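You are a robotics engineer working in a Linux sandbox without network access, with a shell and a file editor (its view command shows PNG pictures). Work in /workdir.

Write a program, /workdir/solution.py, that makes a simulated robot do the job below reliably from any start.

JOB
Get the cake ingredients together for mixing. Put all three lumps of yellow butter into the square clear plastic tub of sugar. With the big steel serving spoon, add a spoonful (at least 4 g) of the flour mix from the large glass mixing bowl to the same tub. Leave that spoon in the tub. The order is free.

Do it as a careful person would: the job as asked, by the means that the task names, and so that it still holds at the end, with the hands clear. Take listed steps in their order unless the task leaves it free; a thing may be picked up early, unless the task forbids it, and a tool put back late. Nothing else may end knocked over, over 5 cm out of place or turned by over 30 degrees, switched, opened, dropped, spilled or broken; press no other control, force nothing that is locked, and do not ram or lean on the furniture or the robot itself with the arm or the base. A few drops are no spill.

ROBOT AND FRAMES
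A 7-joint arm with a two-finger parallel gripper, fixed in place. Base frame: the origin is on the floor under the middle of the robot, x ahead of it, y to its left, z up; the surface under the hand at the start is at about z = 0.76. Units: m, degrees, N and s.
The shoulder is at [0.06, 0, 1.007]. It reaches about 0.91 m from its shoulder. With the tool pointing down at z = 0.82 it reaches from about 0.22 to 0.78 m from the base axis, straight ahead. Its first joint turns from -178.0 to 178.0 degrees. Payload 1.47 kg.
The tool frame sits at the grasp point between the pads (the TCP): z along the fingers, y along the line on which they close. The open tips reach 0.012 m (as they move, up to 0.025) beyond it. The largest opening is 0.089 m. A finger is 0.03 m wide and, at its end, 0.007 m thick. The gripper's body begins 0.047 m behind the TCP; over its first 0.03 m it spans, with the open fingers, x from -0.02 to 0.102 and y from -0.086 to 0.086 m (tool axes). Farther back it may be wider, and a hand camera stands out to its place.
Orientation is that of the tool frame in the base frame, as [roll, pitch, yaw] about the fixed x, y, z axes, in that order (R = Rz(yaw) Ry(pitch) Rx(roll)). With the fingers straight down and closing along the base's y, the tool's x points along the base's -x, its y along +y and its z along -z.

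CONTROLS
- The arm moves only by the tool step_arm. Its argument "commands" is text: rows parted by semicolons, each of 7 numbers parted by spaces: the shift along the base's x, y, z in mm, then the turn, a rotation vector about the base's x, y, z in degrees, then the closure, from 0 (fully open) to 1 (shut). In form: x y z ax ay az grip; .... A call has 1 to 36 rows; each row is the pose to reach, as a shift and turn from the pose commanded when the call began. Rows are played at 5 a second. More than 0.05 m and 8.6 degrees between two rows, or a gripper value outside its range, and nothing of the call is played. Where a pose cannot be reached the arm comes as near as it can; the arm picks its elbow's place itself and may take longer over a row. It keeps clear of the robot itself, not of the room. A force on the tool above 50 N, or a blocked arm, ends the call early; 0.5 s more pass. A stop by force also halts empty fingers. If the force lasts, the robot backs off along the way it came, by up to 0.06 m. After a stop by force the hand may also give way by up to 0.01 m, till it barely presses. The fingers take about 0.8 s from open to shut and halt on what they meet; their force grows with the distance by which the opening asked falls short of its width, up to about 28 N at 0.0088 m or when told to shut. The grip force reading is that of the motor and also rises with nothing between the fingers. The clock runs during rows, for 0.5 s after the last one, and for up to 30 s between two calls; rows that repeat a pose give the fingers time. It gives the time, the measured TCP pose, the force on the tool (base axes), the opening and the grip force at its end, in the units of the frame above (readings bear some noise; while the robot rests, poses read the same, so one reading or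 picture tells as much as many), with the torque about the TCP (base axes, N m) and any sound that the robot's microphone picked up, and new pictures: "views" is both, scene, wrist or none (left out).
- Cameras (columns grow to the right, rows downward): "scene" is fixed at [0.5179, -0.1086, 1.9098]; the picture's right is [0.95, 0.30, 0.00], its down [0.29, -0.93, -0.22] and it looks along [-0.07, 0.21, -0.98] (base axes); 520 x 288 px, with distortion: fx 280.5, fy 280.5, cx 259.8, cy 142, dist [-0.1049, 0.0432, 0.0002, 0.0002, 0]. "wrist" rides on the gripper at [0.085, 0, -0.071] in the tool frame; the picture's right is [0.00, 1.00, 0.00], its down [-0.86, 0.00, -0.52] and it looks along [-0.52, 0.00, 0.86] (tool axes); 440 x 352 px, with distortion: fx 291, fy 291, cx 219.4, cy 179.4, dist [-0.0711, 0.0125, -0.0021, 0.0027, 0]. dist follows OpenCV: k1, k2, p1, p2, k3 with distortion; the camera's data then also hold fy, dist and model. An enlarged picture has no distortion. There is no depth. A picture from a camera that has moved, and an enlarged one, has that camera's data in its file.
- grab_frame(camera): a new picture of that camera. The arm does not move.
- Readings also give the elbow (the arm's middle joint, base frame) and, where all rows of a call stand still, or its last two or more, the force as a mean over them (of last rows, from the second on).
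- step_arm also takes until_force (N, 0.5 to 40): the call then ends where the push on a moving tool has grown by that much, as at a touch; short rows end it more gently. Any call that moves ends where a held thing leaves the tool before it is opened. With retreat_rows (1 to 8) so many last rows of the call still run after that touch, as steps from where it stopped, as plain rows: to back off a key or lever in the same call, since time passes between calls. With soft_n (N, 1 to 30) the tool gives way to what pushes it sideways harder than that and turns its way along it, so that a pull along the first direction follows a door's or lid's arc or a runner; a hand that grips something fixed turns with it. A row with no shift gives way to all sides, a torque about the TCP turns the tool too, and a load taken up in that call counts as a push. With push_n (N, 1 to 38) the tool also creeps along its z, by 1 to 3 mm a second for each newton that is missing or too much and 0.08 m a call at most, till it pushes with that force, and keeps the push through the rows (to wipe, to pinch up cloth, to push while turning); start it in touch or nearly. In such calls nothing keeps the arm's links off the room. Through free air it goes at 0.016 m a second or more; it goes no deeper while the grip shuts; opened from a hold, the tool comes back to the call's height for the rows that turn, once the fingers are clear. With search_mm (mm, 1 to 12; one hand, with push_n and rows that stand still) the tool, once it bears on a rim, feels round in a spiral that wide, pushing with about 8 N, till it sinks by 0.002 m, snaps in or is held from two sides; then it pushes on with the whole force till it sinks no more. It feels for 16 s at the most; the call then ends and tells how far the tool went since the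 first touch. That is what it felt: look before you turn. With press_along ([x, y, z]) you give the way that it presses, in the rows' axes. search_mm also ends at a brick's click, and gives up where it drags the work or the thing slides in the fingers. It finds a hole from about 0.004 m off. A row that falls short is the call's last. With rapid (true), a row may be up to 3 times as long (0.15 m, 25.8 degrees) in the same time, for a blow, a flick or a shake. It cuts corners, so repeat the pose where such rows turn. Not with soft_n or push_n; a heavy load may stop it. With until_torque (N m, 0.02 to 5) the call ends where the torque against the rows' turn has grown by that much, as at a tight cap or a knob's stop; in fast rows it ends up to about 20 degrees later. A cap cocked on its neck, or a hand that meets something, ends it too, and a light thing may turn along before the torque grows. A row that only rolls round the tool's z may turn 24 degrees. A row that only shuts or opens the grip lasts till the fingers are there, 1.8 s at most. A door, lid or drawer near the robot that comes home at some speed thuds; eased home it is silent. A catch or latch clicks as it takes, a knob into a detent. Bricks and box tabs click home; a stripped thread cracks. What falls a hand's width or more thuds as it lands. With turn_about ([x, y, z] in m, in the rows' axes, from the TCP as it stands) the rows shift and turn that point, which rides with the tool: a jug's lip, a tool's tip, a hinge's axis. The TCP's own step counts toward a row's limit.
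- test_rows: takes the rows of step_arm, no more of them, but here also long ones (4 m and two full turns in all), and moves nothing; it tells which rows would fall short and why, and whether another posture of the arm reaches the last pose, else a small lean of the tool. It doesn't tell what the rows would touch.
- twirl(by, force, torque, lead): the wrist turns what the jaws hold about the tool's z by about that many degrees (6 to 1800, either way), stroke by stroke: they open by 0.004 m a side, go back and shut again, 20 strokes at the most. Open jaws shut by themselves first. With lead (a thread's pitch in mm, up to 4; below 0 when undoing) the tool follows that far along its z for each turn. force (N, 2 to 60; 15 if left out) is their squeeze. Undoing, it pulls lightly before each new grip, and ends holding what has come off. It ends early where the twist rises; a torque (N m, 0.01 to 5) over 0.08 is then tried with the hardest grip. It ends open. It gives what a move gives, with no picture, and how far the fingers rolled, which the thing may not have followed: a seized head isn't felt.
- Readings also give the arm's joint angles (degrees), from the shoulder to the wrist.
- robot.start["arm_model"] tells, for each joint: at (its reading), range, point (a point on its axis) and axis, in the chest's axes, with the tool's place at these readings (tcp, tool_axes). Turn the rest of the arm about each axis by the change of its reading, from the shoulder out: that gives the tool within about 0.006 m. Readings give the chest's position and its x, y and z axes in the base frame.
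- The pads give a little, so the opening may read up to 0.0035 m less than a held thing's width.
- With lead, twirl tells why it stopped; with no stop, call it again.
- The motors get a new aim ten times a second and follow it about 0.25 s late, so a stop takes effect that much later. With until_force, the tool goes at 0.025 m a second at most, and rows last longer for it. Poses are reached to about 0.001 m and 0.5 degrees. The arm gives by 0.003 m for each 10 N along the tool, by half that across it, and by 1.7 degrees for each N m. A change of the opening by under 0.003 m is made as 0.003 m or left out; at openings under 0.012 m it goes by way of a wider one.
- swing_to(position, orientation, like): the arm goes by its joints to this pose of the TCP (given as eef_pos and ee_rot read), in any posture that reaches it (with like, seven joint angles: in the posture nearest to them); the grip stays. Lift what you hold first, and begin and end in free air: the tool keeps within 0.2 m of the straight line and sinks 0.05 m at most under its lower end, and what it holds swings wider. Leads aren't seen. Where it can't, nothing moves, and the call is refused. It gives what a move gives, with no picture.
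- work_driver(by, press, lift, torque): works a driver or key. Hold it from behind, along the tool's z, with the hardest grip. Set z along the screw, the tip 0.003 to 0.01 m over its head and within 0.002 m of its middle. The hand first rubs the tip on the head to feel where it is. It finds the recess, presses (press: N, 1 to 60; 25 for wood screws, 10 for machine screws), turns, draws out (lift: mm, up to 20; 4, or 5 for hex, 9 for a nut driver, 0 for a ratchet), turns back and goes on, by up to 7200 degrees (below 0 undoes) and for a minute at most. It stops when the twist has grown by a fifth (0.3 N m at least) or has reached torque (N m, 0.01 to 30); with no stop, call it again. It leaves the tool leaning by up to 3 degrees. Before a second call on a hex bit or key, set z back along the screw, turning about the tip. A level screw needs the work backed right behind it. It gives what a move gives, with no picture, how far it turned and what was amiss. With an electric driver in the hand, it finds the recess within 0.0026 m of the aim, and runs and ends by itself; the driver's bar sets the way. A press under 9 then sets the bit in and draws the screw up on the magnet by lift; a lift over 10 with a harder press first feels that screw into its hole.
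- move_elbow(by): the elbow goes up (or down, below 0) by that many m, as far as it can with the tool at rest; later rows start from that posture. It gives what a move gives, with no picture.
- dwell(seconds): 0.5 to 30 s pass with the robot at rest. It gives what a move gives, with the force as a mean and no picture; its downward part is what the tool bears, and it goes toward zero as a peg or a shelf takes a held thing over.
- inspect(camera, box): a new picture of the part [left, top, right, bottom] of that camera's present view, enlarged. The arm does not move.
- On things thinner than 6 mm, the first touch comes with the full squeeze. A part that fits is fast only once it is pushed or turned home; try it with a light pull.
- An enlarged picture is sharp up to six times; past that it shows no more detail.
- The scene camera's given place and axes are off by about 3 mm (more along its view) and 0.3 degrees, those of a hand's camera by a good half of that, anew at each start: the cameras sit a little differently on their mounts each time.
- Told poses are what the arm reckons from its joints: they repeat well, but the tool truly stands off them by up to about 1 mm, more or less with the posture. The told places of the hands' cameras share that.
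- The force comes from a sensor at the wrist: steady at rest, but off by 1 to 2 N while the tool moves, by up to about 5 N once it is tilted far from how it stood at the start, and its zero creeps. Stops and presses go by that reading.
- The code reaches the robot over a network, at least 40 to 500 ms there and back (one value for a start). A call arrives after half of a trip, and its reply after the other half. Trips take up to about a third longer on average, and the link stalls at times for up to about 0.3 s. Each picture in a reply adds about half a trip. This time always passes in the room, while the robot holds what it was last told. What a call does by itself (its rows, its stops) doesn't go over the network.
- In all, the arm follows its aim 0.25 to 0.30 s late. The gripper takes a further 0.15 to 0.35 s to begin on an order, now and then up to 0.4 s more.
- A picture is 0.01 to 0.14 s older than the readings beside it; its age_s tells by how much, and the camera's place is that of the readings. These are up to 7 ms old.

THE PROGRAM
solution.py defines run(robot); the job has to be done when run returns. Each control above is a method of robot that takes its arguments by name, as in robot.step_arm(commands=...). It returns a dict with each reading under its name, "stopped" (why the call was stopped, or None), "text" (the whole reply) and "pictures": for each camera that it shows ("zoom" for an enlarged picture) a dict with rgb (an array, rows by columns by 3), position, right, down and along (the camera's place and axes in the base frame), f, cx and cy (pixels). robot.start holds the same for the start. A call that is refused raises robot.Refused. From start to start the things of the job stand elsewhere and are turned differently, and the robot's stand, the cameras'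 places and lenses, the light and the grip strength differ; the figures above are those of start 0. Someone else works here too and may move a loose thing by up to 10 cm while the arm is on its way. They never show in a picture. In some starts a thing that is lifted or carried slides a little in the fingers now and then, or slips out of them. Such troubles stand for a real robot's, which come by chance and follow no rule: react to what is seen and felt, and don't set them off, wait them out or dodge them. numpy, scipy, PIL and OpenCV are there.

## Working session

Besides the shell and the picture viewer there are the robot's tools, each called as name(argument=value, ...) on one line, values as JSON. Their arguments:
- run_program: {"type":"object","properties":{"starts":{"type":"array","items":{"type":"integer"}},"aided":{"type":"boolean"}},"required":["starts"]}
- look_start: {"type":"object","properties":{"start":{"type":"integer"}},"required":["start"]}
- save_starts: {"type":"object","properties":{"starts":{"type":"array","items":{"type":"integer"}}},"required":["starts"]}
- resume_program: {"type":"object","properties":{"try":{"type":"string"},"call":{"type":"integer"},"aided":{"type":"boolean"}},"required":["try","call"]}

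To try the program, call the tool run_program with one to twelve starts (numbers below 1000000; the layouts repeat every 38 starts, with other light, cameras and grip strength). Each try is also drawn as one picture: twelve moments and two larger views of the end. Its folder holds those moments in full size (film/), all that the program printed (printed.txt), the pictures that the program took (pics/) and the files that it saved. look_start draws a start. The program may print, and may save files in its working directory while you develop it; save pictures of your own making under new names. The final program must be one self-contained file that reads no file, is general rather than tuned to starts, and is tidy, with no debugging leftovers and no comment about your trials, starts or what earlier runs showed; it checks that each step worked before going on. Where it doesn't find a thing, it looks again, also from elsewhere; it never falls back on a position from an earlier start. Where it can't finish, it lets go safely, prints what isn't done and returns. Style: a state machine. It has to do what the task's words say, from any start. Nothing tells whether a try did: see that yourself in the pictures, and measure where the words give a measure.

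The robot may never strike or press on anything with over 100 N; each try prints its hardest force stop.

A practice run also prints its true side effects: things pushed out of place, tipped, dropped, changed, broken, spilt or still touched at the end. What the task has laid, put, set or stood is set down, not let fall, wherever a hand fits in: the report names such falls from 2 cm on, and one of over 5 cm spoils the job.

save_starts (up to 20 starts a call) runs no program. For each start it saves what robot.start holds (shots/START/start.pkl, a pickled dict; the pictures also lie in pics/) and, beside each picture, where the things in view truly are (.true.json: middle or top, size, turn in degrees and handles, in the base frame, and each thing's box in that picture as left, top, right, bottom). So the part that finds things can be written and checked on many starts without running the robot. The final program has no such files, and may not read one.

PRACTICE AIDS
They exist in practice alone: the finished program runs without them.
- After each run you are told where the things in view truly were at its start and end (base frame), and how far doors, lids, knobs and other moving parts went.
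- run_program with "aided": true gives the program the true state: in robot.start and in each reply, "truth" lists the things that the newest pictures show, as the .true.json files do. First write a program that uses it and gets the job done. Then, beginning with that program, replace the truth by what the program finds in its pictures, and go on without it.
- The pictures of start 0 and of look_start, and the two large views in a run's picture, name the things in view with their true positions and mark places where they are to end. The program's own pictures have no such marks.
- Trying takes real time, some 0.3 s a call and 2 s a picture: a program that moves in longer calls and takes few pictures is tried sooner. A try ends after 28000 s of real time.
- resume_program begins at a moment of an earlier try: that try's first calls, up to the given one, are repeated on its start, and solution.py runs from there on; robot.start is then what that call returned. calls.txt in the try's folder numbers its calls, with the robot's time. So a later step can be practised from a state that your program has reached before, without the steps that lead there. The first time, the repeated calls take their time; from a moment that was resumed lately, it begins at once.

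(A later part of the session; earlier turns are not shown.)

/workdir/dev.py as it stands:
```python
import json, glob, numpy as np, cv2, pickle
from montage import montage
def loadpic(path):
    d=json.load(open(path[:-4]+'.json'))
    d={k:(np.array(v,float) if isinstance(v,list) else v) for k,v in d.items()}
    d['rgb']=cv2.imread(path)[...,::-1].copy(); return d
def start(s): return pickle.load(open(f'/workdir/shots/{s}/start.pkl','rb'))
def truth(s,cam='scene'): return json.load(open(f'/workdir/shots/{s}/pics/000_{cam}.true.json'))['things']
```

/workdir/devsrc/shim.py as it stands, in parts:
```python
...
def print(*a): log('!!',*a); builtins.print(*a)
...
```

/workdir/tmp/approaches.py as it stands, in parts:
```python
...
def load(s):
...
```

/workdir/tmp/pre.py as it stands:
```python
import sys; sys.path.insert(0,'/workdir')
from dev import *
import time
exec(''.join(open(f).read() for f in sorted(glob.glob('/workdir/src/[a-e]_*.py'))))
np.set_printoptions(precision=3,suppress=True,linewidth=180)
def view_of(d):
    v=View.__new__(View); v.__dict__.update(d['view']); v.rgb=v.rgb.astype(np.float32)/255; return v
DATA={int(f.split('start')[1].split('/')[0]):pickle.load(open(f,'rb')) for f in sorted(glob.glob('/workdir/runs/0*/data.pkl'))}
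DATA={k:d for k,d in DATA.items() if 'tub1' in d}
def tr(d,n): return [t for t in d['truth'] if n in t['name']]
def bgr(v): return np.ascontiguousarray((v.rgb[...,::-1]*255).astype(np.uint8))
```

```bash
cd /workdir && cat src/f_job.py
```

```text
# ---------------------------------------------------------------- the job


class Job:
    """The state machine. Each state is a method that does one step, checks it and returns the next state."""

    MOST_TROUBLES = 16
    MOST_MISSES = 6  # at one place of a lump
    MOST_REFILLS = 5
    MOST_REGRIPS = 8

    def __init__(self, robot):
        self.robot = robot
        self.arm = Arm(robot)
        self.model = self.arm.model
        self.scene = View(robot.start["pictures"]["scene"])
        self.work = self.model.azimuth(self.scene.at_level(self.scene.size / 2, TABLE))
        self.tub = self.bowl = self.spoon = self.lump = self.target = self.grip = None
        self.held = None  # points on the lump in the fingers, in tool axes
        self.hold = None  # how the spoon sits in the fingers
        self.corner = None  # heading of the tub's corner that its handle is to lie in
        self.butter = np.zeros((0, 3))
        self.missed = []  # places where a lump could not be taken, once for each time
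        self.blocked = []  # poses round a lump that the hand did not get to
        self.troubles = self.refills = self.regrips = self.lumps_in = self.lumps_lost = 0
        self.slipped = False  # a lump has left the fingers, and it may have fallen into the tub
        self.fallen_in = 0  # lumps that seem to have done so; they count only once the table is seen to be clear
        self.spoon_left = False  # the spoon was let go of within the tub
        self.flour_in = self.spoon_in = False

    def run(self):
        state = self.survey
        while state:
            try:
                state = state()
            except (Trouble, self.robot.Refused) as trouble:
                print(f"{state.__name__}: {trouble}")
                self.troubles += 1
                if self.troubles < self.MOST_TROUBLES:
                    state = self.recover
                else:
                    state = self.give_up if self.troubles == self.MOST_TROUBLES else None
        self.report()

    def report(self):
        undone = [f"{LUMPS - self.lumps_in} of the lumps of butter"] * (self.lumps_in < LUMPS)
        undone += ["a spoonful of flour"] * (not self.flour_in) + ["the spoon"] * (not self.spoon_in)
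        if undone:
            print(f"Not done. Not known to be in the tub: {', '.join(undone)}.")
        else:
            print("Done: the butter, a spoonful of flour and the spoon are in the tub.")

    # -------- looking round

    @property
    def wants_lump(self):
        return self.held is None and self.hold is None and self.lumps_in + self.lumps_lost < LUMPS

    def misses(self, place):
        return sum(level_gap(place, other) < 0.03 for other in self.missed)

    def park(self, side):
        """Take the hand so far round from the work, out of the scene camera's way."""
        azimuth = float(np.clip(self.work + side * (1 if self.work > -30 else -1), -130, 110))
        place = at_height(self.model.shoulder + 0.42 * toward(azimuth), TABLE + 0.34)
        self.arm.travel(Pose(place, azimuth, 10))
        self.arm.restore_posture()

    def take_stock(self, camera):
        """Note where a new picture shows the tub, the bowl and the next lump; returns the next state, if known."""
        view = self.arm.look(camera)
        if camera == "scene":
            self.scene = view
        lumps, tubs, bowls = likely_places(
            view, lambda place: camera == "scene" and self.model.hidden(self.arm.angles, view.eye, place))

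        def closer(places, radius):
            views = (self.arm.enlarge(camera, view, place, radius) if camera == "scene" else view for place in places)
            return ((place, near) for place, near in zip(places, views) if near is not None)

        if self.tub:
            tubs = [self.tub.centre] + [place for place in tubs if level_gap(place, self.tub.centre) < 0.16]
        for place, near in closer(tubs[:7], 0.15):
            if (tub := find_tub(near, place, 0.11)) and is_hollow(near, tub):
                butter = butter_in(near, tub)
                if self.slipped and len(butter) > len(self.butter) + 18:
                    self.fallen_in += 1
                self.tub, self.butter, self.slipped = tub, butter, False
                break
        for place, near in closer(bowls[:7] if self.bowl is None else [], 0.18):
            bowl, score = find_bowl(near, place, 0.06)
            if score + find_spoon([near], bowl)[1] > 0.85:
                self.bowl = bowl
                break
        lumps = [place for place in lumps if self.wants_lump and self.target is None
                 and self.misses(place) < self.MOST_MISSES
                 and (self.tub is None or self.tub.outside_wall(place) > 0.015)]
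        for place, near in closer(sorted(lumps[:5], key=self.misses), 0.07):
            if any(level_gap(one.centre, place) < 0.03 for one in find_lumps(near)):
                self.target = place
                break
        return self.next_step()

    def next_step(self):
        if self.tub is None:
            return None
        if self.held is not None:
            return self.carry_lump
        if self.wants_lump:
            return None if self.target is None else self.size_up_lump
        if self.spoon_left:
            return self.check
        return None if self.bowl is None else self.size_up_spoon

    def survey(self):
        """With the arm aside, look over the table with the scene camera."""
        self.target = None
        self.park(-80)
        return self.take_stock("scene") or self.search

    def search(self):
        """Look again with the arm on the other side, then with the wrist camera behind the tub and all round."""
        self.park(80)
        if state := self.take_stock("scene"):
            return state
        places = [self.tub.spot(bearing(self.tub.centre - self.scene.eye), 0.1, TABLE)] if self.tub else []
        for radius, turns in ((0.72, (60, 30, 0, -30, -60)), (0.42, (-50, 0, 50))):
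            places += [at_height(self.model.shoulder + radius * toward(self.work + turn), TABLE) for turn in turns]
        if self.held is None:
            self.arm.ask_gap(OPENING)
        for place in places:
            self.arm.travel(plan_overlook(self.model, place, 0.45))
            if state := self.take_stock("wrist"):
                return state
        if self.tub and self.wants_lump:
            print("search: no more butter that can be taken is to be seen on the table")
            self.lumps_in = min(self.lumps_in + self.fallen_in, LUMPS)
            self.lumps_lost = LUMPS - self.lumps_in
            return self.survey
        print(f"search: the {'bowl with the spoon' if self.tub else 'tub'} is not to be seen")
        return self.give_up

    # -------- the butter

    def size_up_lump(self):
        """Look at the lump and at what stands round it, after a miss from another side, and choose the grip."""
        azimuth = self.model.azimuth(self.target)
        aside = (0.0, 0.08, -0.08)[self.misses(self.target) % 3] * toward(azimuth + 90)
        above = plan_overlook(self.model, self.target + aside, 0.37)
        roomy = azimuth + (190 if level_gap(self.target, self.model.shoulder) > 0.4 else 10)
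        self.arm.travel(above.shifted(0.035 * toward(roomy)))
        self.arm.restore_posture()
        views = [self.arm.look_past_fingers()]
        for pose in (above.shifted(0.035 * toward(roomy - 90)), above):
            self.arm.move(pose)
            views.append(self.arm.look_past_fingers())
        self.tub = find_tub(views[-1], self.tub.centre, 0.02) or self.tub
        near = [one for one in find_lumps(views[-1])
                if level_gap(one.centre, self.target) < 0.13 and self.tub.outside_wall(one.centre) > 0.01]
        if not near:
            raise Trouble("no lump lies where one was expected")
        self.lump = min(near, key=lambda one: level_gap(one.centre, self.target)).lump()
        self.target = self.lump.centre
        self.grip = plan_lump_grip(self.model, self.lump, [self.scene, views[-1]], find_relief(views, self.lump),
                                   self.tub, self.bowl, self.blocked)
        return self.grip_lump

    def lump_is_gone(self):
        """Look for the lump from close by, unless it has been found at this same place again and again."""
        return self.misses(self.lump.centre) < 2 and shows_lump_gone(self.arm.look("wrist"), self.lump)

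    def grip_lump(self):
        """Lower the open jaws round the lump, seeing that it is still there, and close them gently."""
        grip = self.grip
        self.arm.ask_gap(grip.width + JAW_ROOM)
        self.blocked.append(grip.pose)
        way = [*self.model.ascent(grip.entry, TRAVEL)[::-1], grip.entry]
        self.arm.travel(way[0])
        for leg in (way[1:], [grip.pose]):
            free = self.arm.feel(*leg, force=3.0) and not self.arm.leant
            if not free or self.lump_is_gone():
                self.arm.move(*(pose for pose in way[::-1] if pose.p[2] > self.arm.pose.p[2]), speed=0.08)
                raise Trouble("the lump is no longer where it was seen" if free else "something was in the hand's way")
        self.blocked.pop()
        self.arm.close_gently(grip.width + 0.007)
        self.held = grip.pose.to_tool(self.lump.surface())
        self.arm.move(grip.pose.shifted(0.008 * UP), speed=0.03)
        self.keep_lump()
        self.arm.move(grip.entry, speed=0.08)
        return self.carry_lump

    def keep_lump(self):
        """Make sure that the lump is still in the fingers, and take up any slack."""
        if self.arm.squeeze < EMPTY:
            raise Trouble("the lump has left the fingers")
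        if self.arm.squeeze < SLACK:
            self.arm.set_gap(self.arm.asked - Arm.LEAST_STEP)

    def release_pose(self, headings):
        _, corner = plan_headings(self.model, SpoonHold(8.0), self.bowl, self.tub, self.butter)
        return plan_release(self.model, self.tub, headings, self.held, self.arm.gap, self.butter, corner)

    def carry_lump(self):
        """Bring the lump over the tub and find the tub from close by."""
        self.keep_lump()
        self.arm.travel(self.model.raised(self.release_pose(self.tub.corners()), HOVER))
        self.keep_lump()
        self.tub = find_tub(self.arm.look("wrist"), self.tub.centre, 0.12)
        return self.release_lump if self.tub else self.survey

    def release_lump(self):
        """Lower the lump into the tub as far as the hand fits, let go, and see that it lies there."""
        release = self.release_pose([self.tub.corner_near(self.arm.pose.heading)])
        above = replace(release, p=at_height(release.p, TUB_RIM + 0.05))
        self.arm.travel(above, TUB_RIM + 0.06)
        self.arm.feel(release, force=2.5)
        if self.arm.pose.to_base(self.held)[:, 2].min() > TUB_RIM - 0.012:
            raise Trouble("the lump met something before it was in the tub")
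        self.arm.set_gap(self.arm.gap + RELEASE_ROOM)
        self.held = None
        self.arm.move(above, self.model.raised(above, HOVER), speed=0.08)
        if not len(butter_in(self.arm.look("wrist"), self.tub)):
            raise Trouble("no butter shows in the tub")
        self.lumps_in += 1
        return self.survey

    # -------- the flour and the spoon

    def size_up_spoon(self):
        """Look down on the bowl, and then on the spoon's handle from both sides."""
        self.arm.ask_gap(OPENING)
        for distance, inward in ((0.34, 0.0), (0.38, 0.04)):
            place = self.bowl - inward * toward(self.model.azimuth(self.bowl))
            self.arm.travel(plan_overlook(self.model, place, distance))
            self.arm.restore_posture()
            views = [self.arm.look("wrist")]
            bowl, score = find_bowl(views[0], self.bowl, 0.12)
            if score < 0.25:
                continue
            rough, _ = find_spoon(views, bowl)
            for side in (-0.04, 0.04):
                self.arm.travel(plan_overlook(self.model, rough.point(0.04, side), distance - 0.04))
                views.append(self.arm.look("wrist"))
            self.spoon, score = find_spoon(views, bowl)
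            if score > 0.3:
                self.bowl = bowl
                return self.grip_spoon
        self.bowl = None
        raise Trouble("the spoon is not to be seen in the bowl")

    def grip_spoon(self):
        """Take the handle by its edges; a spoon that can't be taken at its balance is first moved in the bowl."""
        hold, pose = plan_spoon_grip(self.model, self.spoon, self.bowl)
        self.arm.ask_gap(SPOON_GAP)
        self.arm.travel(pose.backed(0.05))
        if not self.arm.feel(pose, force=3.0):
            raise Trouble("the fingers met something on their way round the handle")
        self.arm.set_gap(0.0)
        self.keep_spoon()
        self.hold = hold
        if hold.station == BALANCE:
            return self.scoop
        return self.regrip if self.regrips < self.refills + 2 else self.refill

    def keep_spoon(self):
        if not 0.004 < self.arm.gap < 0.018:
            raise Trouble("the handle is not in the fingers")

    def shows_flour(self, view, **strictness):
        """Whether a wrist picture shows flour on the spoon; also note how the spoon sits in the fingers now."""
        self.keep_spoon()
        pose = Pose.of(*self.arm.measured())
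        hold = find_load(view, pose, self.hold, **strictness)
        self.hold = hold or find_swivel(view, pose, self.hold)
        return hold is not None

    def well_filled(self, poses):
        """Whether there is flour on the spoon, and it has not been tilted too far in these poses."""
        return self.shows_flour(self.arm.look("wrist")) and self.hold.steepest(poses) < SPILLING

    def scoop(self):
        """Draw the buried head up through the flour, so that it comes out heaped."""
        dig = plan_dig(self.model, self.hold, self.arm.pose)
        self.arm.move(*dig, speed=0.025, turn_rate=12)
        return self.level_spoon if self.well_filled(dig[-1:]) else self.refill

    def level_spoon(self):
        """Low over the bowl, let loose flour drop off and turn the spoon the way that it is carried; then level it."""
        hold = self.hold
        heading, self.corner = plan_headings(self.model, hold, self.bowl, self.tub, self.butter)
        if heading is None:
            return self.refill
        carry = plan_carry(self.model, hold, over_bowl(self.model, self.bowl, heading), self.tub, heading)
        if hold.steepest(carry) > STEEP and self.refills < self.MOST_REFILLS - 1:
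            return self.refill
        settle = np.clip(hold.steepest(carry) + 10, SETTLE, SPILLING - 6)
        turn = plan_turn(self.model, hold, self.arm.pose, self.bowl, heading, settle, BOWL_RIM + 0.01)
        self.arm.move(*turn, carry[0], speed=0.08, turn_rate=30)
        if not self.well_filled(turn):
            return self.refill
        return self.level_spoon if self.hold.pitch > hold.pitch + 4 else self.carry_spoon

    def carry_spoon(self):
        """Carry the spoon straight to the tub, and look at both from there."""
        spoon = self.hold.spoon(self.arm.pose)
        self.arm.move(*plan_carry(self.model, self.hold, spoon.point(Spoon.HEAD), self.tub, spoon.heading), speed=0.1)
        view = self.arm.look("wrist")
        if not self.shows_flour(view, least=0.38):
            raise Trouble("the flour is no longer on the spoon")
        outline = self.hold.outline()
        screens = (finger_points(self.arm.gap), outline[outline[:, 0] > 0])
        tub = find_tub(view, self.tub.centre, 0.12, [self.arm.pose.to_base(points) for points in screens])
        if tub is None:
            raise Trouble("the tub is not under the spoon")
        self.tub = tub
        return self.pour

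    def pour(self):
        """Tip the flour off within the tub, and once more if it clings."""
        spoon = self.hold.spoon(self.arm.pose)
        above = plan_carry(self.model, self.hold, spoon.point(Spoon.HEAD), self.tub, spoon.heading)[-1]
        tipping = plan_pour(self.model, self.hold, self.tub, spoon.heading, self.tub.corner_near(self.corner))
        for poses, turn_rate in (([above, *tipping], 18), (tipping[-2:], 40)):
            self.arm.move(*poses, speed=0.04, turn_rate=turn_rate)
            self.arm.rest(1.0)
            self.keep_spoon()
            self.flour_in = find_load(self.arm.look("wrist"), self.arm.pose, self.hold) is None
            if self.flour_in:
                break
        return self.leave_spoon

    @property
    def head_in_tub(self):
        return self.tub.outside_wall(self.hold.spoon(self.arm.pose).point(Spoon.HEAD)) < 0

    def let_go_of_spoon(self):
        self.arm.set_gap(SPOON_GAP)
        self.spoon_left = self.head_in_tub
        self.spoon, self.hold = self.hold.spoon(self.arm.pose), None
        self.arm.move(self.arm.pose.backed(0.03).shifted(0.02 * UP), speed=0.06)
        self.arm.rise(0.09)

    def bring_spoon_over_bowl(self):
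        if self.hold.spoon(self.arm.pose).point(Spoon.TIP)[2] < TUB_RIM + 0.01:
            self.arm.rise(0.07)
        tilt = max(SETTLE, self.hold.pitch - 15)
        turn = plan_turn(self.model, self.hold, self.arm.pose, self.bowl, self.arm.pose.heading, tilt)
        self.arm.move(*turn, speed=0.1)

    def lean_spoon_back(self):
        leaning = plan_lean_back(self.model, self.hold, self.bowl, self.arm.pose.heading)
        self.arm.rise(0.02)
        self.arm.feel(*leaning, force=4.0)
        self.let_go_of_spoon()

    def regrip(self):
        """Lean a badly held spoon in the bowl, the way that it points, to take it anew at its balance."""
        self.regrips += 1
        if self.regrips > self.MOST_REGRIPS:
            print("regrip: the spoon does not stay as it is gripped")
            return self.give_up
        self.lean_spoon_back()
        return self.size_up_spoon

    def refill(self):
        """Push the spoon deep into a fresh part of the flour and lean it on the bowl's rim, to take it anew."""
        if self.hold.swivelled:
            return self.regrip
        self.refills += 1
        if self.refills > self.MOST_REFILLS:
            print("refill: no spoonful of flour could be brought to the tub")
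            return self.give_up
        azimuth = self.model.azimuth(self.bowl)
        away = -np.sign(wrap(bearing(self.tub.centre - self.bowl) - azimuth))
        heading = azimuth + away * (80 if self.refills % 2 else 10)
        *above, deep, leaning = plan_plunge(self.model, self.hold, self.bowl, heading)
        turn = plan_turn(self.model, self.hold, self.arm.pose, self.bowl, heading)
        self.arm.move(*turn, *above, speed=0.08, turn_rate=30)
        if not self.arm.feel(deep, force=4.0):
            self.arm.rise(0.01)
            self.arm.feel(replace(leaning, p=at_height(leaning.p, self.arm.pose.p[2] - 0.01)), force=4.0)
        self.arm.feel(leaning, force=4.0)
        self.let_go_of_spoon()
        return self.size_up_spoon

    def leave_spoon(self):
        """Stand the spoon's tip on what is in the tub, lean the handle toward the rim and let go."""
        rest = plan_spoon_rest(self.model, self.tub, self.hold, self.arm.pose.heading)
        self.arm.move(rest.shifted(0.065 * UP), speed=0.04, turn_rate=18)
        self.arm.feel(rest, force=1.5)
        self.arm.feel(plan_spoon_lean(self.tub, self.hold, self.arm.pose), force=1.5)
        self.let_go_of_spoon()
        return self.check

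    def check(self):
        """With the hand clear, see that the spoon has stayed in the tub."""
        self.arm.ask_gap(OPENING)
        for distance, sideways in ((0.32, 0.0), (0.36, 0.06), (0.36, -0.06)):
            place = self.tub.spot(self.model.azimuth(self.tub.centre) + 90, sideways, TUB_RIM)
            self.arm.travel(plan_overlook(self.model, place, distance))
            self.spoon_in = shows_handle(self.arm.look("wrist"), self.tub, self.spoon.heading)
            if self.spoon_in:
                break
        return None

    # -------- when a step has failed

    def recover(self):
        """Go on from what the fingers hold now."""
        self.arm.rest(1.0)
        if self.hold is not None and self.arm.gap > 0.004:
            if self.flour_in:
                return self.leave_spoon
            self.bring_spoon_over_bowl()
            self.take_stock("scene")
            return self.regrip if self.hold.swivelled else self.level_spoon
        if self.hold is not None and self.head_in_tub:
            self.let_go_of_spoon()
            return self.check
        if self.held is not None and self.arm.squeeze > EMPTY:
            return self.carry_lump if self.tub else self.survey
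        if self.target is not None:
            self.missed.append(self.target)
        self.slipped = self.held is not None
        self.held = self.hold = None
        self.arm.set_gap(max(self.arm.gap + RELEASE_ROOM, SPOON_GAP))
        if self.arm.pose.p[2] < HOVER:
            self.arm.rise(0.07)
        return self.survey

    def give_up(self):
        """Put back whatever is held, and take the hand clear."""
        if self.held is not None:
            self.arm.travel(self.grip.entry)
            self.arm.feel(self.grip.pose, force=2.5)
        elif self.hold is not None:
            self.bring_spoon_over_bowl()
            self.lean_spoon_back()
        self.arm.set_gap(max(self.arm.gap + RELEASE_ROOM, SPOON_GAP))
        self.held = self.hold = None
        self.arm.rise(0.07)
        self.park(-80)
        return None


def run(robot):
    Job(robot).run()
```

```bash
cd /workdir && cat src/e_plan.py; cat src/b_arm.py
```

```text
# ---------------------------------------------------------------- planning


def cheapest(options, feasible, what):
    """The first feasible option in the order of cost; options are (cost, option) pairs."""
    for _, option in sorted(options, key=lambda pair: pair[0]):
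        if feasible(option):
            return option
    raise Trouble(f"no way was found to {what}")


def plan_overlook(model, target, distance):
    """A pose high above the table from which the wrist camera sees the target."""
    azimuth = model.azimuth(target)
    poses = [Pose.viewing(target, distance, azimuth, lean) for lean in (20, 5, 35, 50, 65)]
    return cheapest(enumerate(model.raised(pose, TRAVEL) for pose in poses), model.reaches, "look there")


@dataclass
class Grip:
    """The pose in which the jaws close on a lump of this width, and the pose from which they come to it."""

    pose: Pose
    entry: Pose
    width: float


def ways_to_grip(lump, azimuth, tub):
    """Rows of heading, lean, and how far short of the lump's middle the TCP stays along the heading.

    A lump at the edge of the reach, or close to the tub's wall, is taken by the fingertips with a strong lean.
    """
    headings = lump.yaw + np.arange(0, 360, 15)
    to_tub = headings[np.abs(wrap(headings - bearing(tub.centre - lump.centre))) < 68]
    return np.vstack([
        grid(headings, (-30, -15, 0, 15, 25, 35, 45, 55), [0]),
        grid(azimuth + np.arange(-20, 21, 10), [58], (0, 0.005, 0.01, 0.015)),
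        grid(to_tub, (45, 58), (0.006, 0.012)),
        grid(to_tub + 180, (-45, -30, -18), (-0.006, -0.012)),
    ])


def plan_lump_grip(model, lump, views, relief, tub, bowl, blocked):
    """The grip across a narrow side of the lump that keeps the hand and the arm farthest from everything else.

    A lump is widest at its foot, so the fingers go down almost to the table. Grips like the blocked poses come last.
    """
    masks = [(view, clutter(view, lump)) for view in views]
    others = KDTree(relief[tub.outside_wall(relief) > 0.025])
    azimuth = model.azimuth(lump.centre)

    def room_round(points):
        return min(tub.clearance(points).min(), 1.0 if bowl is None else bowl_clearance(bowl, points).min())

    def crowding(points, radius):
        return ramp(others.query(points, distance_upper_bound=radius)[0].min(), radius, 0) ** 2

    def unseen(points):
        heights = points[:, 2] - TABLE
        covered = np.array([view.sample(mask, points, 1.0) for view, mask in masks])
        covered = covered * np.interp(heights, (0.06, 0.14, 0.23, 0.26), (1, 0.5, 0.2, 0))
        in_all = covered.min(0)
        return 2 * in_all.max() + 30 * in_all.mean() + LOWW * in_all[heights < 0.045].mean() + 5 * covered.mean()

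    def feasible(grip):
        return (model.reaches(grip.pose, grip.entry.shifted(0.025 * UP))
                and room_round(model.forearm(grip.pose)) > ARM_RADIUS)

    options = []
    for heading, lean, short in ways_to_grip(lump, azimuth, tub):
        turn, skew = abs(wrap(heading - azimuth)), abs(wrap(heading - lump.yaw, 90))
        width = 2 * lump.extent(toward(heading + 90))
        if turn > 150 or width > 0.068:
            continue
        points = np.vstack([hand_points(width + JAW_ROOM), finger_points(width)])
        pose = Pose(lump.centre - short * toward(heading), heading, lean)
        pose = pose.shifted((TABLE + 0.005 - pose.to_base(points)[:, 2].min()) * UP)
        awkward = (60 * max(width - 0.042, 0) + skew / 25 + (lump.slant(toward(heading + 90)) / 10) ** 2
                   + abs(lean - 10) / 50 + (turn / 130) ** 2 + abs(short) / 0.004 + 4 * sum(map(pose.is_like, blocked)))
        for rise, length in ((90, 0.055), (70, 0.14), (110, 0.14)):
            way = toward(heading, rise)
            path = np.outer(np.arange(0, 0.15, 0.02), way)[:, None]
            hand, wrist = ((pose.to_base(part) + path).reshape(-1, 3) for part in (points, wrist_points()))
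            room = min(room_round(hand), room_round(wrist) - ARM_RADIUS)
            if room < 0.003:
                continue
            risk = (10 * ramp(room, 0.016, 0) + 30 * crowding(hand, 0.014) + 60 * crowding(wrist, ARM_RADIUS + 0.01)
                    + unseen(np.vstack([hand, wrist - 0.7 * ARM_RADIUS * UP])))
            options.append((awkward + risk + abs(rise - 90) / 15, Grip(pose, pose.shifted(length * way), width)))
    return cheapest(options, feasible, "grip the lump")


def lowest_clear(tub, points, margin):
    """How far points above the tub can go straight down before they come within the margin of its wall."""
    drops = np.arange(0, 0.25, 0.002)
    clear = tub.clearance(points - drops[:, None, None] * UP).min(-1) >= margin
    return drops[np.argmin(clear) - 1] if not clear.all() else drops[-1]


def plan_release(model, tub, headings, held, gap, butter, handle_corner):
    """The pose with one of these headings that brings the held lump (points in tool axes) lowest over a free part
    of the tub's floor, away from the corner that the spoon's tip will need."""
    hand = hand_points(gap + RELEASE_ROOM)
    tip_corner = np.zeros(3) if handle_corner is None else -toward(handle_corner)
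    options = []
    for heading, lean, distance in grid(headings, range(-20, 21, 10), np.arange(-0.03, 0.031, 0.01)):
        turn = abs(wrap(heading - model.azimuth(tub.centre)))
        if turn > 140:
            continue
        high = Pose.holding(held.mean(0), tub.spot(heading, distance, HOVER), heading, lean)
        lump = high.to_base(held)
        drop = min(lowest_clear(tub, high.to_base(hand), 0.004), lowest_clear(tub, lump, 0.004))
        fall = lump[:, 2].min() - drop - SUGAR
        crowd = np.sum(np.linalg.norm((butter - lump.mean(0))[:, :2], axis=1) < 0.028)
        in_the_way = max(distance * toward(heading) @ tip_corner, 0)
        cost = 100 * fall + 0.02 * crowd - 30 * abs(distance) + 80 * in_the_way + (turn / 200) ** 2
        if fall < 0.08:
            options.append((cost, high.shifted(-drop * UP)))
    return cheapest(options, lambda pose: model.reaches(pose, pose.shifted(0.1 * UP)), "lower the lump into the tub")


def within_reach(model, hold, station, place, heading, tilt):
    """The pose that brings a station of the spoon to a place, tilted no more beyond this than the reach demands."""
    poses = (hold.pose(station, place, heading, tilt + more) for more in range(0, 31, 3))
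    return cheapest(enumerate(poses), model.reaches, "reach there with the spoon")


def plan_spoon_grip(model, spoon, bowl):
    """The hold and its pose: at the spoon's balance, or as near to it as the bowl's rim lets the fingers come.

    A tool that leans less than the spoon has the head in its camera's view.
    """
    fingers = np.vstack([finger_points(SPOON_GAP), finger_points(0.01)])

    def feasible(option):
        hold, pose = option
        lifted = hold.pose(Spoon.HEAD, dug_out(spoon), spoon.heading, SCOOPED if hold.station == BALANCE else 40)
        return (glass_clearance(bowl, pose.to_base(fingers)).min() > 0.004
                and model.reaches(pose, pose.backed(0.06), lifted))

    holds = [SpoonHold(pitch, BALANCE + more) for more, pitch in grid(np.arange(0, 0.1, 0.01), range(6, -15, -2))]
    poses = [hold.pose(hold.station, spoon.point(hold.station), spoon.heading, spoon.tilt) for hold in holds]
    return cheapest(enumerate(zip(holds, poses)), feasible, "grip the spoon")


def dug_out(spoon):
    """Where the head of a spoon that is stuck in the flour comes out of it."""
    return at_height(spoon.point(Spoon.HEAD) - 0.025 * toward(spoon.heading), BOWL_RIM)


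def plan_dig(model, hold, pose):
    """Poses that draw the buried head up and out of the flour until the spoon is nearly level."""
    spoon = hold.spoon(pose)
    places, tilts = np.linspace(spoon.point(Spoon.HEAD), dug_out(spoon), 4), np.linspace(spoon.tilt, SCOOPED, 4)
    return [within_reach(model, hold, Spoon.HEAD, place, spoon.heading, tilt)
            for place, tilt in zip(places[1:], tilts[1:])]


def plan_plunge(model, hold, bowl, heading):
    """Poses that take the held spoon's tip from above the bowl steeply into the flour, and push it on
    under the flour until the handle is down on the rim. The first pose has a spoon within the bowl however far it
    has swivelled down in the fingers."""
    steps = ((-0.07, 0.125, SETTLE), (0.02, 0.085, 52), (-0.012, 0.016, 52), (-0.056, 0.014, 34))
    middle = at_height(bowl, TABLE)
    return [within_reach(model, hold, Spoon.TIP, middle + distance * toward(heading) + height * UP, heading, tilt)
            for distance, height, tilt in steps]


def plan_lean_back(model, hold, bowl, heading):
    """Poses that slide the tip of a badly held spoon into the flour at the bowl's far side, and that bring its
    handle as near to the rim as the hand allows."""
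    hand = hand_points(SPOON_GAP)

    def feasible(pose):
        return pose.lean > -15 and glass_clearance(bowl, pose.to_base(hand)).min() > 0.004 and model.reaches(pose)

    def lowest(distance, height, least):
        tip = at_height(bowl + distance * toward(heading), TABLE + height)
        poses = (hold.pose(Spoon.TIP, tip, heading, tilt) for tilt in range(least, 90, 2))
        return cheapest(enumerate(poses), feasible, "lean the spoon in the bowl")

    return [lowest(-0.04, 0.05, 42), lowest(-0.056, 0.014, 34)]


def near_side(model, place, heading, distance):
    """A place moved across the heading toward the shoulder, by this much if the heading is square to that way."""
    across = toward(heading + 90)
    return place - distance * across * (across @ toward(model.azimuth(place)))


def over_bowl(model, bowl, heading, z=CARRY):
    """A place for the spoon's head at which both it and the fingers are over the bowl."""
    return at_height(near_side(model, bowl, heading, 0.025) - 0.045 * toward(heading), z)


def plan_turn(model, hold, pose, bowl, heading, tilt=SETTLE, z=CARRY):
    """Poses that bring the spoon's head to this height over the bowl and turn the spoon to this heading."""
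    azimuth = model.azimuth(bowl)
    first, last = (azimuth + wrap(one - azimuth) for one in (pose.heading, heading))
    return [within_reach(model, hold, Spoon.HEAD, over_bowl(model, bowl, one, z), one, tilt)
            for one in np.linspace(first, last, int(abs(last - first) / 20) + 2)]


def plan_carry(model, hold, start, tub, heading):
    """Poses that take the spoon's head from a place straight to above the tub, as level as they can."""
    places = np.linspace(start, tub.spot(heading, -0.022, CARRY), 4)
    return [within_reach(model, hold, Spoon.HEAD, place, heading, LEVEL) for place in places]


def plan_pour(model, hold, tub, heading, corner):
    """Over the tub the handle turns from this heading to the corner; then the head sinks below the rim as it tilts."""
    turn = wrap(corner - heading)
    steps = [(near_side(model, tub.spot(one, -0.042, TUB_RIM + 0.035), one, 0.015), one, LEVEL)
             for one in heading + np.linspace(0, turn, int(abs(turn) / 15) + 1)[1:]]
    for distance, depth, tilt in ((-0.042, 0.0, 12), (-0.04, 0.02, 24), (-0.038, 0.04, 40), (-0.035, 0.05, 60)):
        steps.append((tub.spot(corner, distance, TUB_RIM - depth), corner, tilt))
    return [within_reach(model, hold, Spoon.TIP, *step) for step in steps]


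def plan_headings(model, hold, bowl, tub, butter):
    """The ways that the handle is to point as the flour is carried and as it is poured; None if it can't be done.

    It is poured with the handle over a corner of the tub, where the tip finds room. It is carried the same way, or
    as far aside as brings the hand within reach with the spoon level.
    """
    azimuth, options = model.azimuth(tub.centre), []
    for corner, aside in grid(tub.corners(), (0, 20, 40, 60)):
        heading = corner + aside * np.sign(wrap(corner - azimuth))
        start = over_bowl(model, tub.centre if bowl is None else bowl, heading)
        turns = np.abs([wrap(heading - model.azimuth(start)), wrap(heading - azimuth), wrap(corner - azimuth)])
        crowd = np.sum(np.linalg.norm((butter - tub.spot(corner, -0.04, 0))[:, :2], axis=1) < 0.022)
        if turns.max() <= 150:
            options.append((crowd / 25 + abs(turns[0] - 70) / 90 + aside / 40, heading, corner, start))
    best = (np.inf, None, None)
    for cost, heading, corner, start in sorted(options, key=lambda option: option[0]):
        if cost >= best[0]:
            break
        with suppress(Trouble):
            plan_pour(model, hold, tub, heading, corner)
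            tilt = hold.steepest(plan_carry(model, hold, start, tub, heading))
            best = min(best, (cost + tilt / 10 + (tilt / 12) ** 2, heading, corner))
    return best[1:]


def plan_spoon_rest(model, tub, hold, heading):
    """The pose, as near as the hand allows to how the spoon will lie, that brings its tip down to the sugar."""
    hand, outline = hand_points(SPOON_GAP), hold.outline()
    options = []
    for distance, tilt in grid(np.arange(-0.052, -0.029, 0.004), range(40, 63, 2)):
        high = hold.pose(Spoon.TIP, tub.spot(heading, distance, TUB_RIM), heading, tilt)
        drop = min(lowest_clear(tub, high.to_base(hand), 0.004), lowest_clear(tub, high.to_base(outline), 0.0),
                   TUB_RIM - SUGAR + 0.005)
        low = high.shifted(-drop * UP)
        options.append((hold.spoon(low).centre[2] - drop, low))
    return cheapest(options, model.reaches, "stand the spoon in the tub")


def plan_spoon_lean(tub, hold, pose):
    """From a pose with the spoon's tip down, the one that leans it as far toward the rim as the hand allows."""
    hand, outline, spoon = hand_points(SPOON_GAP), hold.outline(), hold.spoon(pose)
    for tilt in np.arange(spoon.tilt, 30, -1.0):
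        lower = hold.pose(Spoon.TIP, spoon.point(Spoon.TIP), spoon.heading, tilt)
        upper = lower.to_base(outline[outline[:, 0] > -0.03])
        if tub.clearance(lower.to_base(hand)).min() < 0.003 or tub.clearance(upper).min() < 0.003:
            break
        pose = lower
    return pose


# ---------------------------------------------------------------- the arm


class Kinematics:
    """The arm's model, used to tell which poses are in comfortable reach."""

    STRETCHED = 34.0  # least angle of the elbow that leaves some reach in hand

    def __init__(self, start):
        model, chest = start["arm_model"], np.array(start["chest axes"])
        self.points = np.array(start["chest position"]) + np.array(model["point"]) @ chest
        self.axes = normalised(np.array(model["axis"]) @ chest)
        self.at = np.array(model["at"])
        self.tcp = np.array(start["eef_pos"])
        self.tool = Rotation.from_euler("xyz", start["ee_rot"], degrees=True).as_matrix()
        self.low, self.high = (np.array(model["range"]) + [12, -12]).T
        self.low[3] = self.STRETCHED
        self.shoulder = self.points[0]

    def azimuth(self, point):
        return bearing(point - self.shoulder)

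    def forward(self, angles):
        """The TCP, the tool's axes, and the point and the axis of each joint."""
        turn, shift, points, axes = np.eye(3), np.zeros(3), [], []
        steps = Rotation.from_rotvec(self.axes * np.radians(angles - self.at)[:, None]).as_matrix()
        for point, axis, step in zip(self.points, self.axes, steps):
            points.append(turn @ point + shift)
            axes.append(turn @ axis)
            shift, turn = shift + turn @ (point - step @ point), turn @ step
        return turn @ self.tcp + shift, turn @ self.tool, np.array(points), np.array(axes)

    def solve(self, pose):
        """Joint angles for the pose with the elbow up, or None."""
        azimuth, goal = self.azimuth(pose.p), pose.axes
        angles = np.clip([azimuth, 25, 0, 90, 0, 60, wrap(azimuth - pose.heading)], self.low, self.high)
        for _ in range(40):
            tcp, tool, points, axes = self.forward(angles)
            error = np.r_[pose.p - tcp, 0.2 * Rotation.from_matrix(goal @ tool.T).as_rotvec()]
            if np.linalg.norm(error) < 0.001:
                return angles
            jacobian = np.hstack([np.cross(axes, tcp - points), 0.2 * axes]).T
            free = np.array([1, 1, 0.1, 1, 1, 1, 1.0])
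            step = free * (jacobian.T @ np.linalg.solve(jacobian * free @ jacobian.T + 2e-4 * np.eye(6), error))
            step = np.degrees(step)
            angles = np.clip(angles + step * min(1.0, 25 / np.abs(step).max()), self.low, self.high)
        return None

    def reaches(self, *poses):
        return all(self.solve(pose) is not None for pose in poses)

    def forearm(self, pose):
        """Points from the elbow to the wrist, for a pose that is in reach."""
        points = self.forward(self.solve(pose))[2]
        return np.linspace(points[3], points[5], 20)

    def raised(self, pose, z):
        """The pose at this height or above, drawn in toward the shoulder as far as the reach demands."""
        high = replace(pose, p=at_height(pose.p, max(z, pose.p[2])))
        for inward in np.arange(0, 0.2, 0.015):
            drawn = high.shifted(-inward * toward(self.azimuth(pose.p)))
            if self.reaches(drawn):
                return drawn
        return high

    def ascent(self, pose, z):
        """Poses that lead from this one up to the height, as straight as the reach allows."""
        return [self.raised(pose, one) for one in (*np.arange(pose.p[2] + 0.05, z - 0.01, 0.05), z)]

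    def hidden(self, angles, eye, targets):
        """Which of the targets the arm hides from an eye."""
        tcp, tool, points, _ = self.forward(angles)
        chain = [points[0] - 0.27 * UP, points[0], points[2], points[3], points[5], points[6], tcp - 0.06 * tool[:, 2]]
        radii = (0.075, 0.09, 0.075, 0.085, 0.06, 0.052)
        balls = np.vstack([np.linspace(a, b, 10) for a, b in zip(chain, chain[1:])]) - eye
        rays = normalised(targets - eye)
        off_ray = (balls**2).sum(-1) - (rays @ balls.T) ** 2
        return (off_ray < np.repeat(radii, 10) ** 2).any(-1)


def closure(gap):
    return min(max(1 - gap / OPENING, 0.0), 1.0)


class Arm:
    """Moves the tool along smooth paths and keeps the newest readings."""

    ROW_TIME = 0.2
    MOST_ROWS = 36
    LEAST_STEP = 0.0032  # of the jaws

    def __init__(self, robot):
        self.robot = robot
        self.model = Kinematics(robot.start)
        self.asked = OPENING
        self.reading = robot.start
        self.aim = self.measured()

    def measured(self):
        turn = Rotation.from_euler("xyz", self.reading["ee_rot"], degrees=True)
        return np.array(self.reading["eef_pos"], float), turn.as_matrix()

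    @property
    def pose(self):
        return Pose.of(*self.aim)

    @property
    def angles(self):
        return np.array(self.reading["joint angles"])

    @property
    def gap(self):
        return self.reading["finger_gap"]

    @property
    def squeeze(self):
        return self.reading["grasp_force"]

    @property
    def leant(self):
        """Whether a link of the arm touched something in the last move."""
        return "leant on" in self.reading["text"]

    @property
    def flipped(self):
        """Whether the wrist has turned over, to the side where it cannot bend far enough to point the tool down."""
        return abs(self.angles[4]) > 90 and self.angles[5] < 0

    def look(self, camera):
        picture = self.robot.grab_frame(camera=camera)["pictures"][camera]
        return View({**picture, "cy": picture["cy"] - CAMERA_RISE} if camera == "wrist" else picture)

    def look_past_fingers(self):
        """A wrist picture without the fingers: its middle is taken with open jaws, and its sides with shut ones."""
        parts = []
        for gap in sorted((OPENING, 0.0), key=lambda one: abs(one - self.asked)):
            self.set_gap(gap)
            view = self.look("wrist")
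            aside = np.abs(np.arange(view.size[0]) - view.matrix[0, 2])[:, None] / view.f
            parts.append(view.rgb * (aside < 0.37 if gap else aside > 0.32))
        view.rgb = np.maximum(*parts)
        return view

    def enlarge(self, camera, view, target, radius):
        """An enlarged picture of what lies within the radius of the target, or None if it is out of view."""
        half = radius * view.f / np.linalg.norm(target - view.eye)
        middle = view.project(target)
        if not view.contains(middle):
            return None
        box = np.clip([middle - half, middle + half], 0, view.size).round().astype(int).ravel().tolist()
        return View(self.robot.inspect(camera=camera, box=box)["pictures"]["zoom"])

    def play(self, rows, **options):
        """Run rows of (position, axes); returns whether the last one was reached."""
        position, axes = self.aim
        steps = [(*(1000 * (p - position)), *Rotation.from_matrix(r @ axes.T).as_rotvec(degrees=True)) for p, r in rows]
        text = "; ".join(" ".join(f"{value:.3f}" for value in (*step, closure(self.asked))) for step in steps)
        self.reading = self.robot.step_arm(commands=text, **options)
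        position, axes = self.measured()
        miss = np.linalg.norm(position - rows[-1][0])
        twist = np.degrees(Rotation.from_matrix(axes @ rows[-1][1].T).magnitude())
        arrived = not self.reading["stopped"] and miss < 0.004 and twist < 2
        self.aim = rows[-1] if arrived else (position, axes)
        if "left the tool" in (self.reading["stopped"] or ""):
            raise Trouble("the held thing slipped")
        return arrived

    def rows_along(self, poses, speed, turn_rate):
        """Rows that follow straight legs between the poses, starting and ending gently."""
        knots = np.array([[*pose.p, pose.heading, pose.lean] for pose in [self.pose, *poses]])
        knots[:, 3] = np.unwrap(knots[:, 3], period=360)
        legs = np.diff(knots, axis=0)
        spans = np.maximum(np.linalg.norm(legs[:, :3], axis=1) / speed, np.hypot(legs[:, 3], legs[:, 4]) / turn_rate)
        clock = np.r_[0, np.cumsum(spans + 1e-6)]
        count = int(np.ceil(clock[-1] / self.ROW_TIME)) + 2
        pace = np.minimum(np.minimum(np.arange(1, count + 1), np.arange(count, 0, -1)), 3)
        times = clock[-1] * np.cumsum(pace) / pace.sum()
        values = np.column_stack([np.interp(times, clock, column) for column in knots.T])
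        return [(row[:3], Pose(row[:3], *row[3:]).axes) for row in values]

    def play_all(self, rows, **options):
        return all(self.play(rows[first:first + self.MOST_ROWS], **options)
                   for first in range(0, len(rows), self.MOST_ROWS))

    def move(self, *poses, speed=0.2, turn_rate=38.0):
        rows = self.rows_along(poses, speed, turn_rate)
        if not self.play_all(rows + rows[-1:]):
            raise Trouble(f"the arm did not reach its pose ({self.reading['stopped'] or 'it fell short'})")

    def feel(self, *poses, force):
        """Move slowly through the poses; returns False if a touch ended the move first."""
        return self.play_all(self.rows_along(poses, 0.04, 20.0), until_force=force)

    def travel(self, pose, height=TRAVEL):
        """Go up, round the shoulder to above the pose, and down to it; the wrist turns the way that it has room."""
        if self.flipped:
            self.move(*self.model.ascent(self.pose, FREE_AIR))
            self.restore_posture()
        up, down = self.model.ascent(self.pose, height), self.model.ascent(pose, height)[::-1]
        polar = []
        for end, turned in ((up[-1], -self.angles[6]), (down[0], 0.0)):
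            azimuth = self.model.azimuth(end.p)
            polar.append([azimuth, level_gap(end.p, self.model.shoulder), end.p[2],
                          turned + wrap(end.heading - azimuth - turned), end.lean])
        arc = [Pose(at_height(self.model.shoulder + radius * toward(azimuth), z), azimuth + turn, lean)
               for azimuth, radius, z, turn, lean in np.linspace(*polar, 9)[1:-1]]
        self.move(*up, *(self.model.raised(one, TABLE) for one in arc), *down, pose)

    def rise(self, height):
        """Go straight up by this much, or by as much of it as is in reach."""
        for pose in (self.pose.shifted(share * height * UP) for share in (1, 0.6, 0.3)):
            if self.model.reaches(pose):
                return self.move(pose, speed=0.08)

    def restore_posture(self):
        """In free air, swing back an elbow that has drifted aside or a flipped wrist; the tool ends where it was."""
        angles = self.model.solve(self.pose)
        if (abs(self.angles[2]) > 20 or self.flipped) and angles is not None:
            turn = Rotation.from_matrix(self.aim[1]).as_euler("xyz", degrees=True)
            self.reading = self.robot.swing_to(
                position=self.aim[0].tolist(), orientation=turn.tolist(), like=angles.tolist())
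            self.aim = self.measured()

    def rest(self, seconds):
        self.reading = self.robot.dwell(seconds=seconds)

    def ask_gap(self, gap):
        """Have the jaws go to this opening along with the next move."""
        self.asked = float(np.clip(gap, 0, OPENING))

    def set_gap(self, *gaps):
        """Take the jaws to these openings, one after the other, with the arm at rest."""
        self.ask_gap(gaps[-1])
        self.reading = self.robot.step_arm(commands="; ".join(f"0 0 0 0 0 0 {closure(gap):.4f}" for gap in gaps))
        if self.reading["stopped"]:
            self.aim = self.measured()

    def close_gently(self, width):
        """Close on a soft thing that is no wider than this, until the jaws hold it firmly without crushing it.

        The jaws make no small step, and they hunt between a light touch and a firm hold. So each new opening is
        reached in one stride from where they stand clear: finely spaced ones up to the touch, then the hold.
        """
        self.set_gap(width)
        clear = width + self.LEAST_STEP
        for _ in range(90):
            if FIRM <= self.squeeze <= CRUSHING:
                return
            if self.asked < 0.022:
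                break
            if self.squeeze < TOUCH:
                clear, gap = self.asked + self.LEAST_STEP, self.asked - 0.0005
            else:
                gap = self.asked - (IDEAL - self.squeeze) / BUTTER_STIFFNESS
            self.set_gap(clear, gap)
            if self.reading["stopped"]:
                self.set_gap(gap)
        raise Trouble("the fingers found nothing to hold")
```

```bash
cd /workdir && ls runs/076_start297 && ls runs/076_start297/pics | tail -30 && cat tmp/mont.py && cat tmp/t_whisk.py
```

```text
calls.txt
film
film.png
pics
printed.txt
solution.py
190_wrist.json
190_wrist.png
193_scene.json
193_scene.png
194_zoom.json
194_zoom.png
197_wrist.json
197_wrist.png
199_wrist.json
199_wrist.png
201_wrist.json
201_wrist.png
207_wrist.json
207_wrist.png
209_wrist.json
209_wrist.png
212_wrist.json
212_wrist.png
216_scene.json
216_scene.png
217_zoom.json
217_zoom.png
219_wrist.json
219_wrist.png
221_wrist.json
221_wrist.png
225_wrist.json
225_wrist.png
233_wrist.json
233_wrist.png
import sys,glob,cv2,numpy as np
run,lo,hi=sys.argv[1],int(sys.argv[2]),int(sys.argv[3]); kinds=sys.argv[4] if len(sys.argv)>4 else 'wrist'
fs=[f for f in sorted(glob.glob(f'runs/{run}/pics/*.png')) if lo<=int(f.split('/')[-1][:3])<=hi and f.split('_')[-1][:-4] in kinds]
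ims=[]
for f in fs:
    im=cv2.imread(f); s=min(440/im.shape[1],352/im.shape[0]); im=cv2.resize(im,None,fx=s,fy=s,interpolation=cv2.INTER_CUBIC)
    c=np.zeros((352,440,3),np.uint8); c[:im.shape[0],:im.shape[1]]=im[:352,:440]; cv2.putText(c,f.split('/')[-1],(5,20),0,0.6,(0,255,0),1); ims.append(c)
while len(ims)%4: ims.append(np.zeros_like(ims[0]))
cv2.imwrite('tmp/m.png',np.vstack([np.hstack(ims[i:i+4]) for i in range(0,len(ims),4)]))
exec(open('/workdir/tmp/pre.py').read())
def past(d,a,b):
    parts=[]
    for n in (a,b):
        p=loadpic(f'{d}/pics/{n:03d}_wrist.png'); v=View({**p,'cy':p['cy']-CAMERA_RISE})
        shut=v.rgb[330,200:240].mean()<0.33 and abs(v.rgb[330,205,0]-v.rgb[330,205,2])<0.08
        aside=np.abs(np.arange(v.size[0])-v.matrix[0,2])[:,None]/v.f
        parts.append(v.rgb*(aside>0.32 if shut else aside<0.37))
    v.rgb=np.maximum(*parts); return v
d='runs/076_start295'
views=[past(d,13,15),past(d,19,21),past(d,25,27)]; scene=View(loadpic(d+'/pics/004_scene.png'))
model=Kinematics(pickle.load(open('shots/0/start.pkl','rb')))
tub=Tub(np.array([0.553,0.233,0.902]),62.0); bowl=np.array([0.654,-0.017,0.866])
lump=min(find_lumps(views[-1]),key=lambda o:level_gap(o.centre,[0.509,0.6])).lump(); print(lump)
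relief=find_relief(views,lump); print(len(relief), (np.linalg.norm((relief-lump.centre)[:,:2],axis=1)<0.09).sum())
_ch=cheapest
def cheapest(options,feasible,what):
    seen=set()
    for c,o in sorted(options,key=lambda p:p[0]):
        k=round(o.pose.heading)
        if k in seen or not feasible(o): continue
        seen.add(k); print('%.2f h %.0f lean %.0f w %.3f'%(c,o.pose.heading,o.pose.lean,o.width))
        if len(seen)>9: break
    return _ch(options,feasible,what)
g=plan_lump_grip(model,lump,[scene,views[-1]],relief,tub,bowl,[])
ims=[]
for v in (scene,views[-1]):
    m=clutter(v,lump); im=bgr(v); im[m>0.5]=im[m>0.5]//2+np.array([100,0,0],np.uint8)
    s=8 if v is scene else 3; c=v.project(lump.centre).astype(int); r=600//s//2
    im=cv2.resize(im,None,fx=s,fy=s,interpolation=cv2.INTER_NEAREST)
    P=g.pose.to_base(finger_points(g.width+JAW_ROOM)); P=P[P[:,2]<TABLE+0.06]
    for p in v.project(P): cv2.circle(im,tuple(((p+0.5)*s).astype(int)),2,(0,255,0),-1)
    for p in v.project(relief[relief[:,2]>TABLE+0.02]): cv2.circle(im,tuple(((p+0.5)*s).astype(int)),1,(0,0,255),-1)
    ims.append(im[(c[1]-r)*s:(c[1]+r)*s,(c[0]-r)*s:(c[0]+r)*s][:590,:590])
cv2.imwrite('tmp/m.png',np.hstack(ims))
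```

```bash
cd /workdir && python tmp/mont.py 076_start297 195 240 wrist && python - <<'E'
import json
for n in (197,199,201,207,209,212,219,221,225,233):
    j=json.load(open(f'runs/076_start297/pics/{n:03d}_wrist.json'))
    print(n,j.get('position'),j.get('along'),j.get('right'))
E
sed -n 150,182p runs/076_start297/calls.txt; cat tmp/pre.py
```

```text
197 [0.5532, 0.5272, 1.2002] [-0.1304, -0.1374, -0.9819] [0.731, -0.6824, -0.0016]
199 [0.6226, 0.5583, 1.1566] [-0.1344, -0.1414, -0.9808] [0.7047, -0.7095, 0.0058]
201 [0.5652, 0.6213, 1.1565] [-0.119, -0.1525, -0.9811] [0.772, -0.6356, 0.0051]
207 [0.5807, 0.581, 0.957] [-0.3252, -0.4248, -0.8449] [0.7889, -0.6146, 0.0055]
209 [0.6239, 0.408, 1.0294] [-0.6174, 0.2766, -0.7364] [-0.4116, -0.9113, 0.0028]
212 [0.4875, 0.5427, 1.0316] [-0.6041, 0.2702, -0.7497] [-0.4108, -0.9118, 0.0024]
219 [0.6223, 0.4078, 1.0316] [-0.6035, 0.2743, -0.7486] [-0.4123, -0.9111, -0.0014]
221 [0.4874, 0.5422, 1.0313] [-0.6036, 0.2741, -0.7487] [-0.4121, -0.9112, -0.0014]
225 [0.3675, 0.6148, 1.077] [0.2648, 0.0765, -0.9613] [0.2842, -0.9588, 0.002]
233 [0.375, 0.6646, 1.2159] [-0.0814, -0.1807, -0.9801] [0.9035, -0.4285, 0.0039]
150 298.5 s step_arm
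151 305.2 s step_arm
152 305.3 s grab_frame
153 308.6 s step_arm
154 312.8 s step_arm
155 314.4 s step_arm
156 317.3 s step_arm
157 317.4 s grab_frame
158 322.7 s step_arm
159 324.2 s swing_to
160 324.3 s grab_frame
161 325.5 s inspect
162 330.5 s step_arm
163 331.9 s swing_to
164 332.0 s grab_frame
165 338.4 s step_arm
166 338.6 s grab_frame
167 340.6 s step_arm
168 340.8 s grab_frame
169 348.6 s step_arm
170 351.5 s step_arm
171 353.0 s step_arm
172 356.6 s step_arm
173 356.8 s grab_frame
174 363.6 s step_arm
175 363.8 s grab_frame
176 367.3 s step_arm
177 367.5 s grab_frame
178 370.1 s step_arm
179 371.8 s dwell
180 374.9 s step_arm
181 375.1 s grab_frame
182 376.0 s inspect
import sys; sys.path.insert(0,'/workdir')
from dev import *
import time
exec(''.join(open(f).read() for f in sorted(glob.glob('/workdir/src/[a-e]_*.py'))))
np.set_printoptions(precision=3,suppress=True,linewidth=180)
def view_of(d):
    v=View.__new__(View); v.__dict__.update(d['view']); v.rgb=v.rgb.astype(np.float32)/255; return v
DATA={int(f.split('start')[1].split('/')[0]):pickle.load(open(f,'rb')) for f in sorted(glob.glob('/workdir/runs/0*/data.pkl'))}
DATA={k:d for k,d in DATA.items() if 'tub1' in d}
def tr(d,n): return [t for t in d['truth'] if n in t['name']]
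def bgr(v): return np.ascontiguousarray((v.rgb[...,::-1]*255).astype(np.uint8))
```

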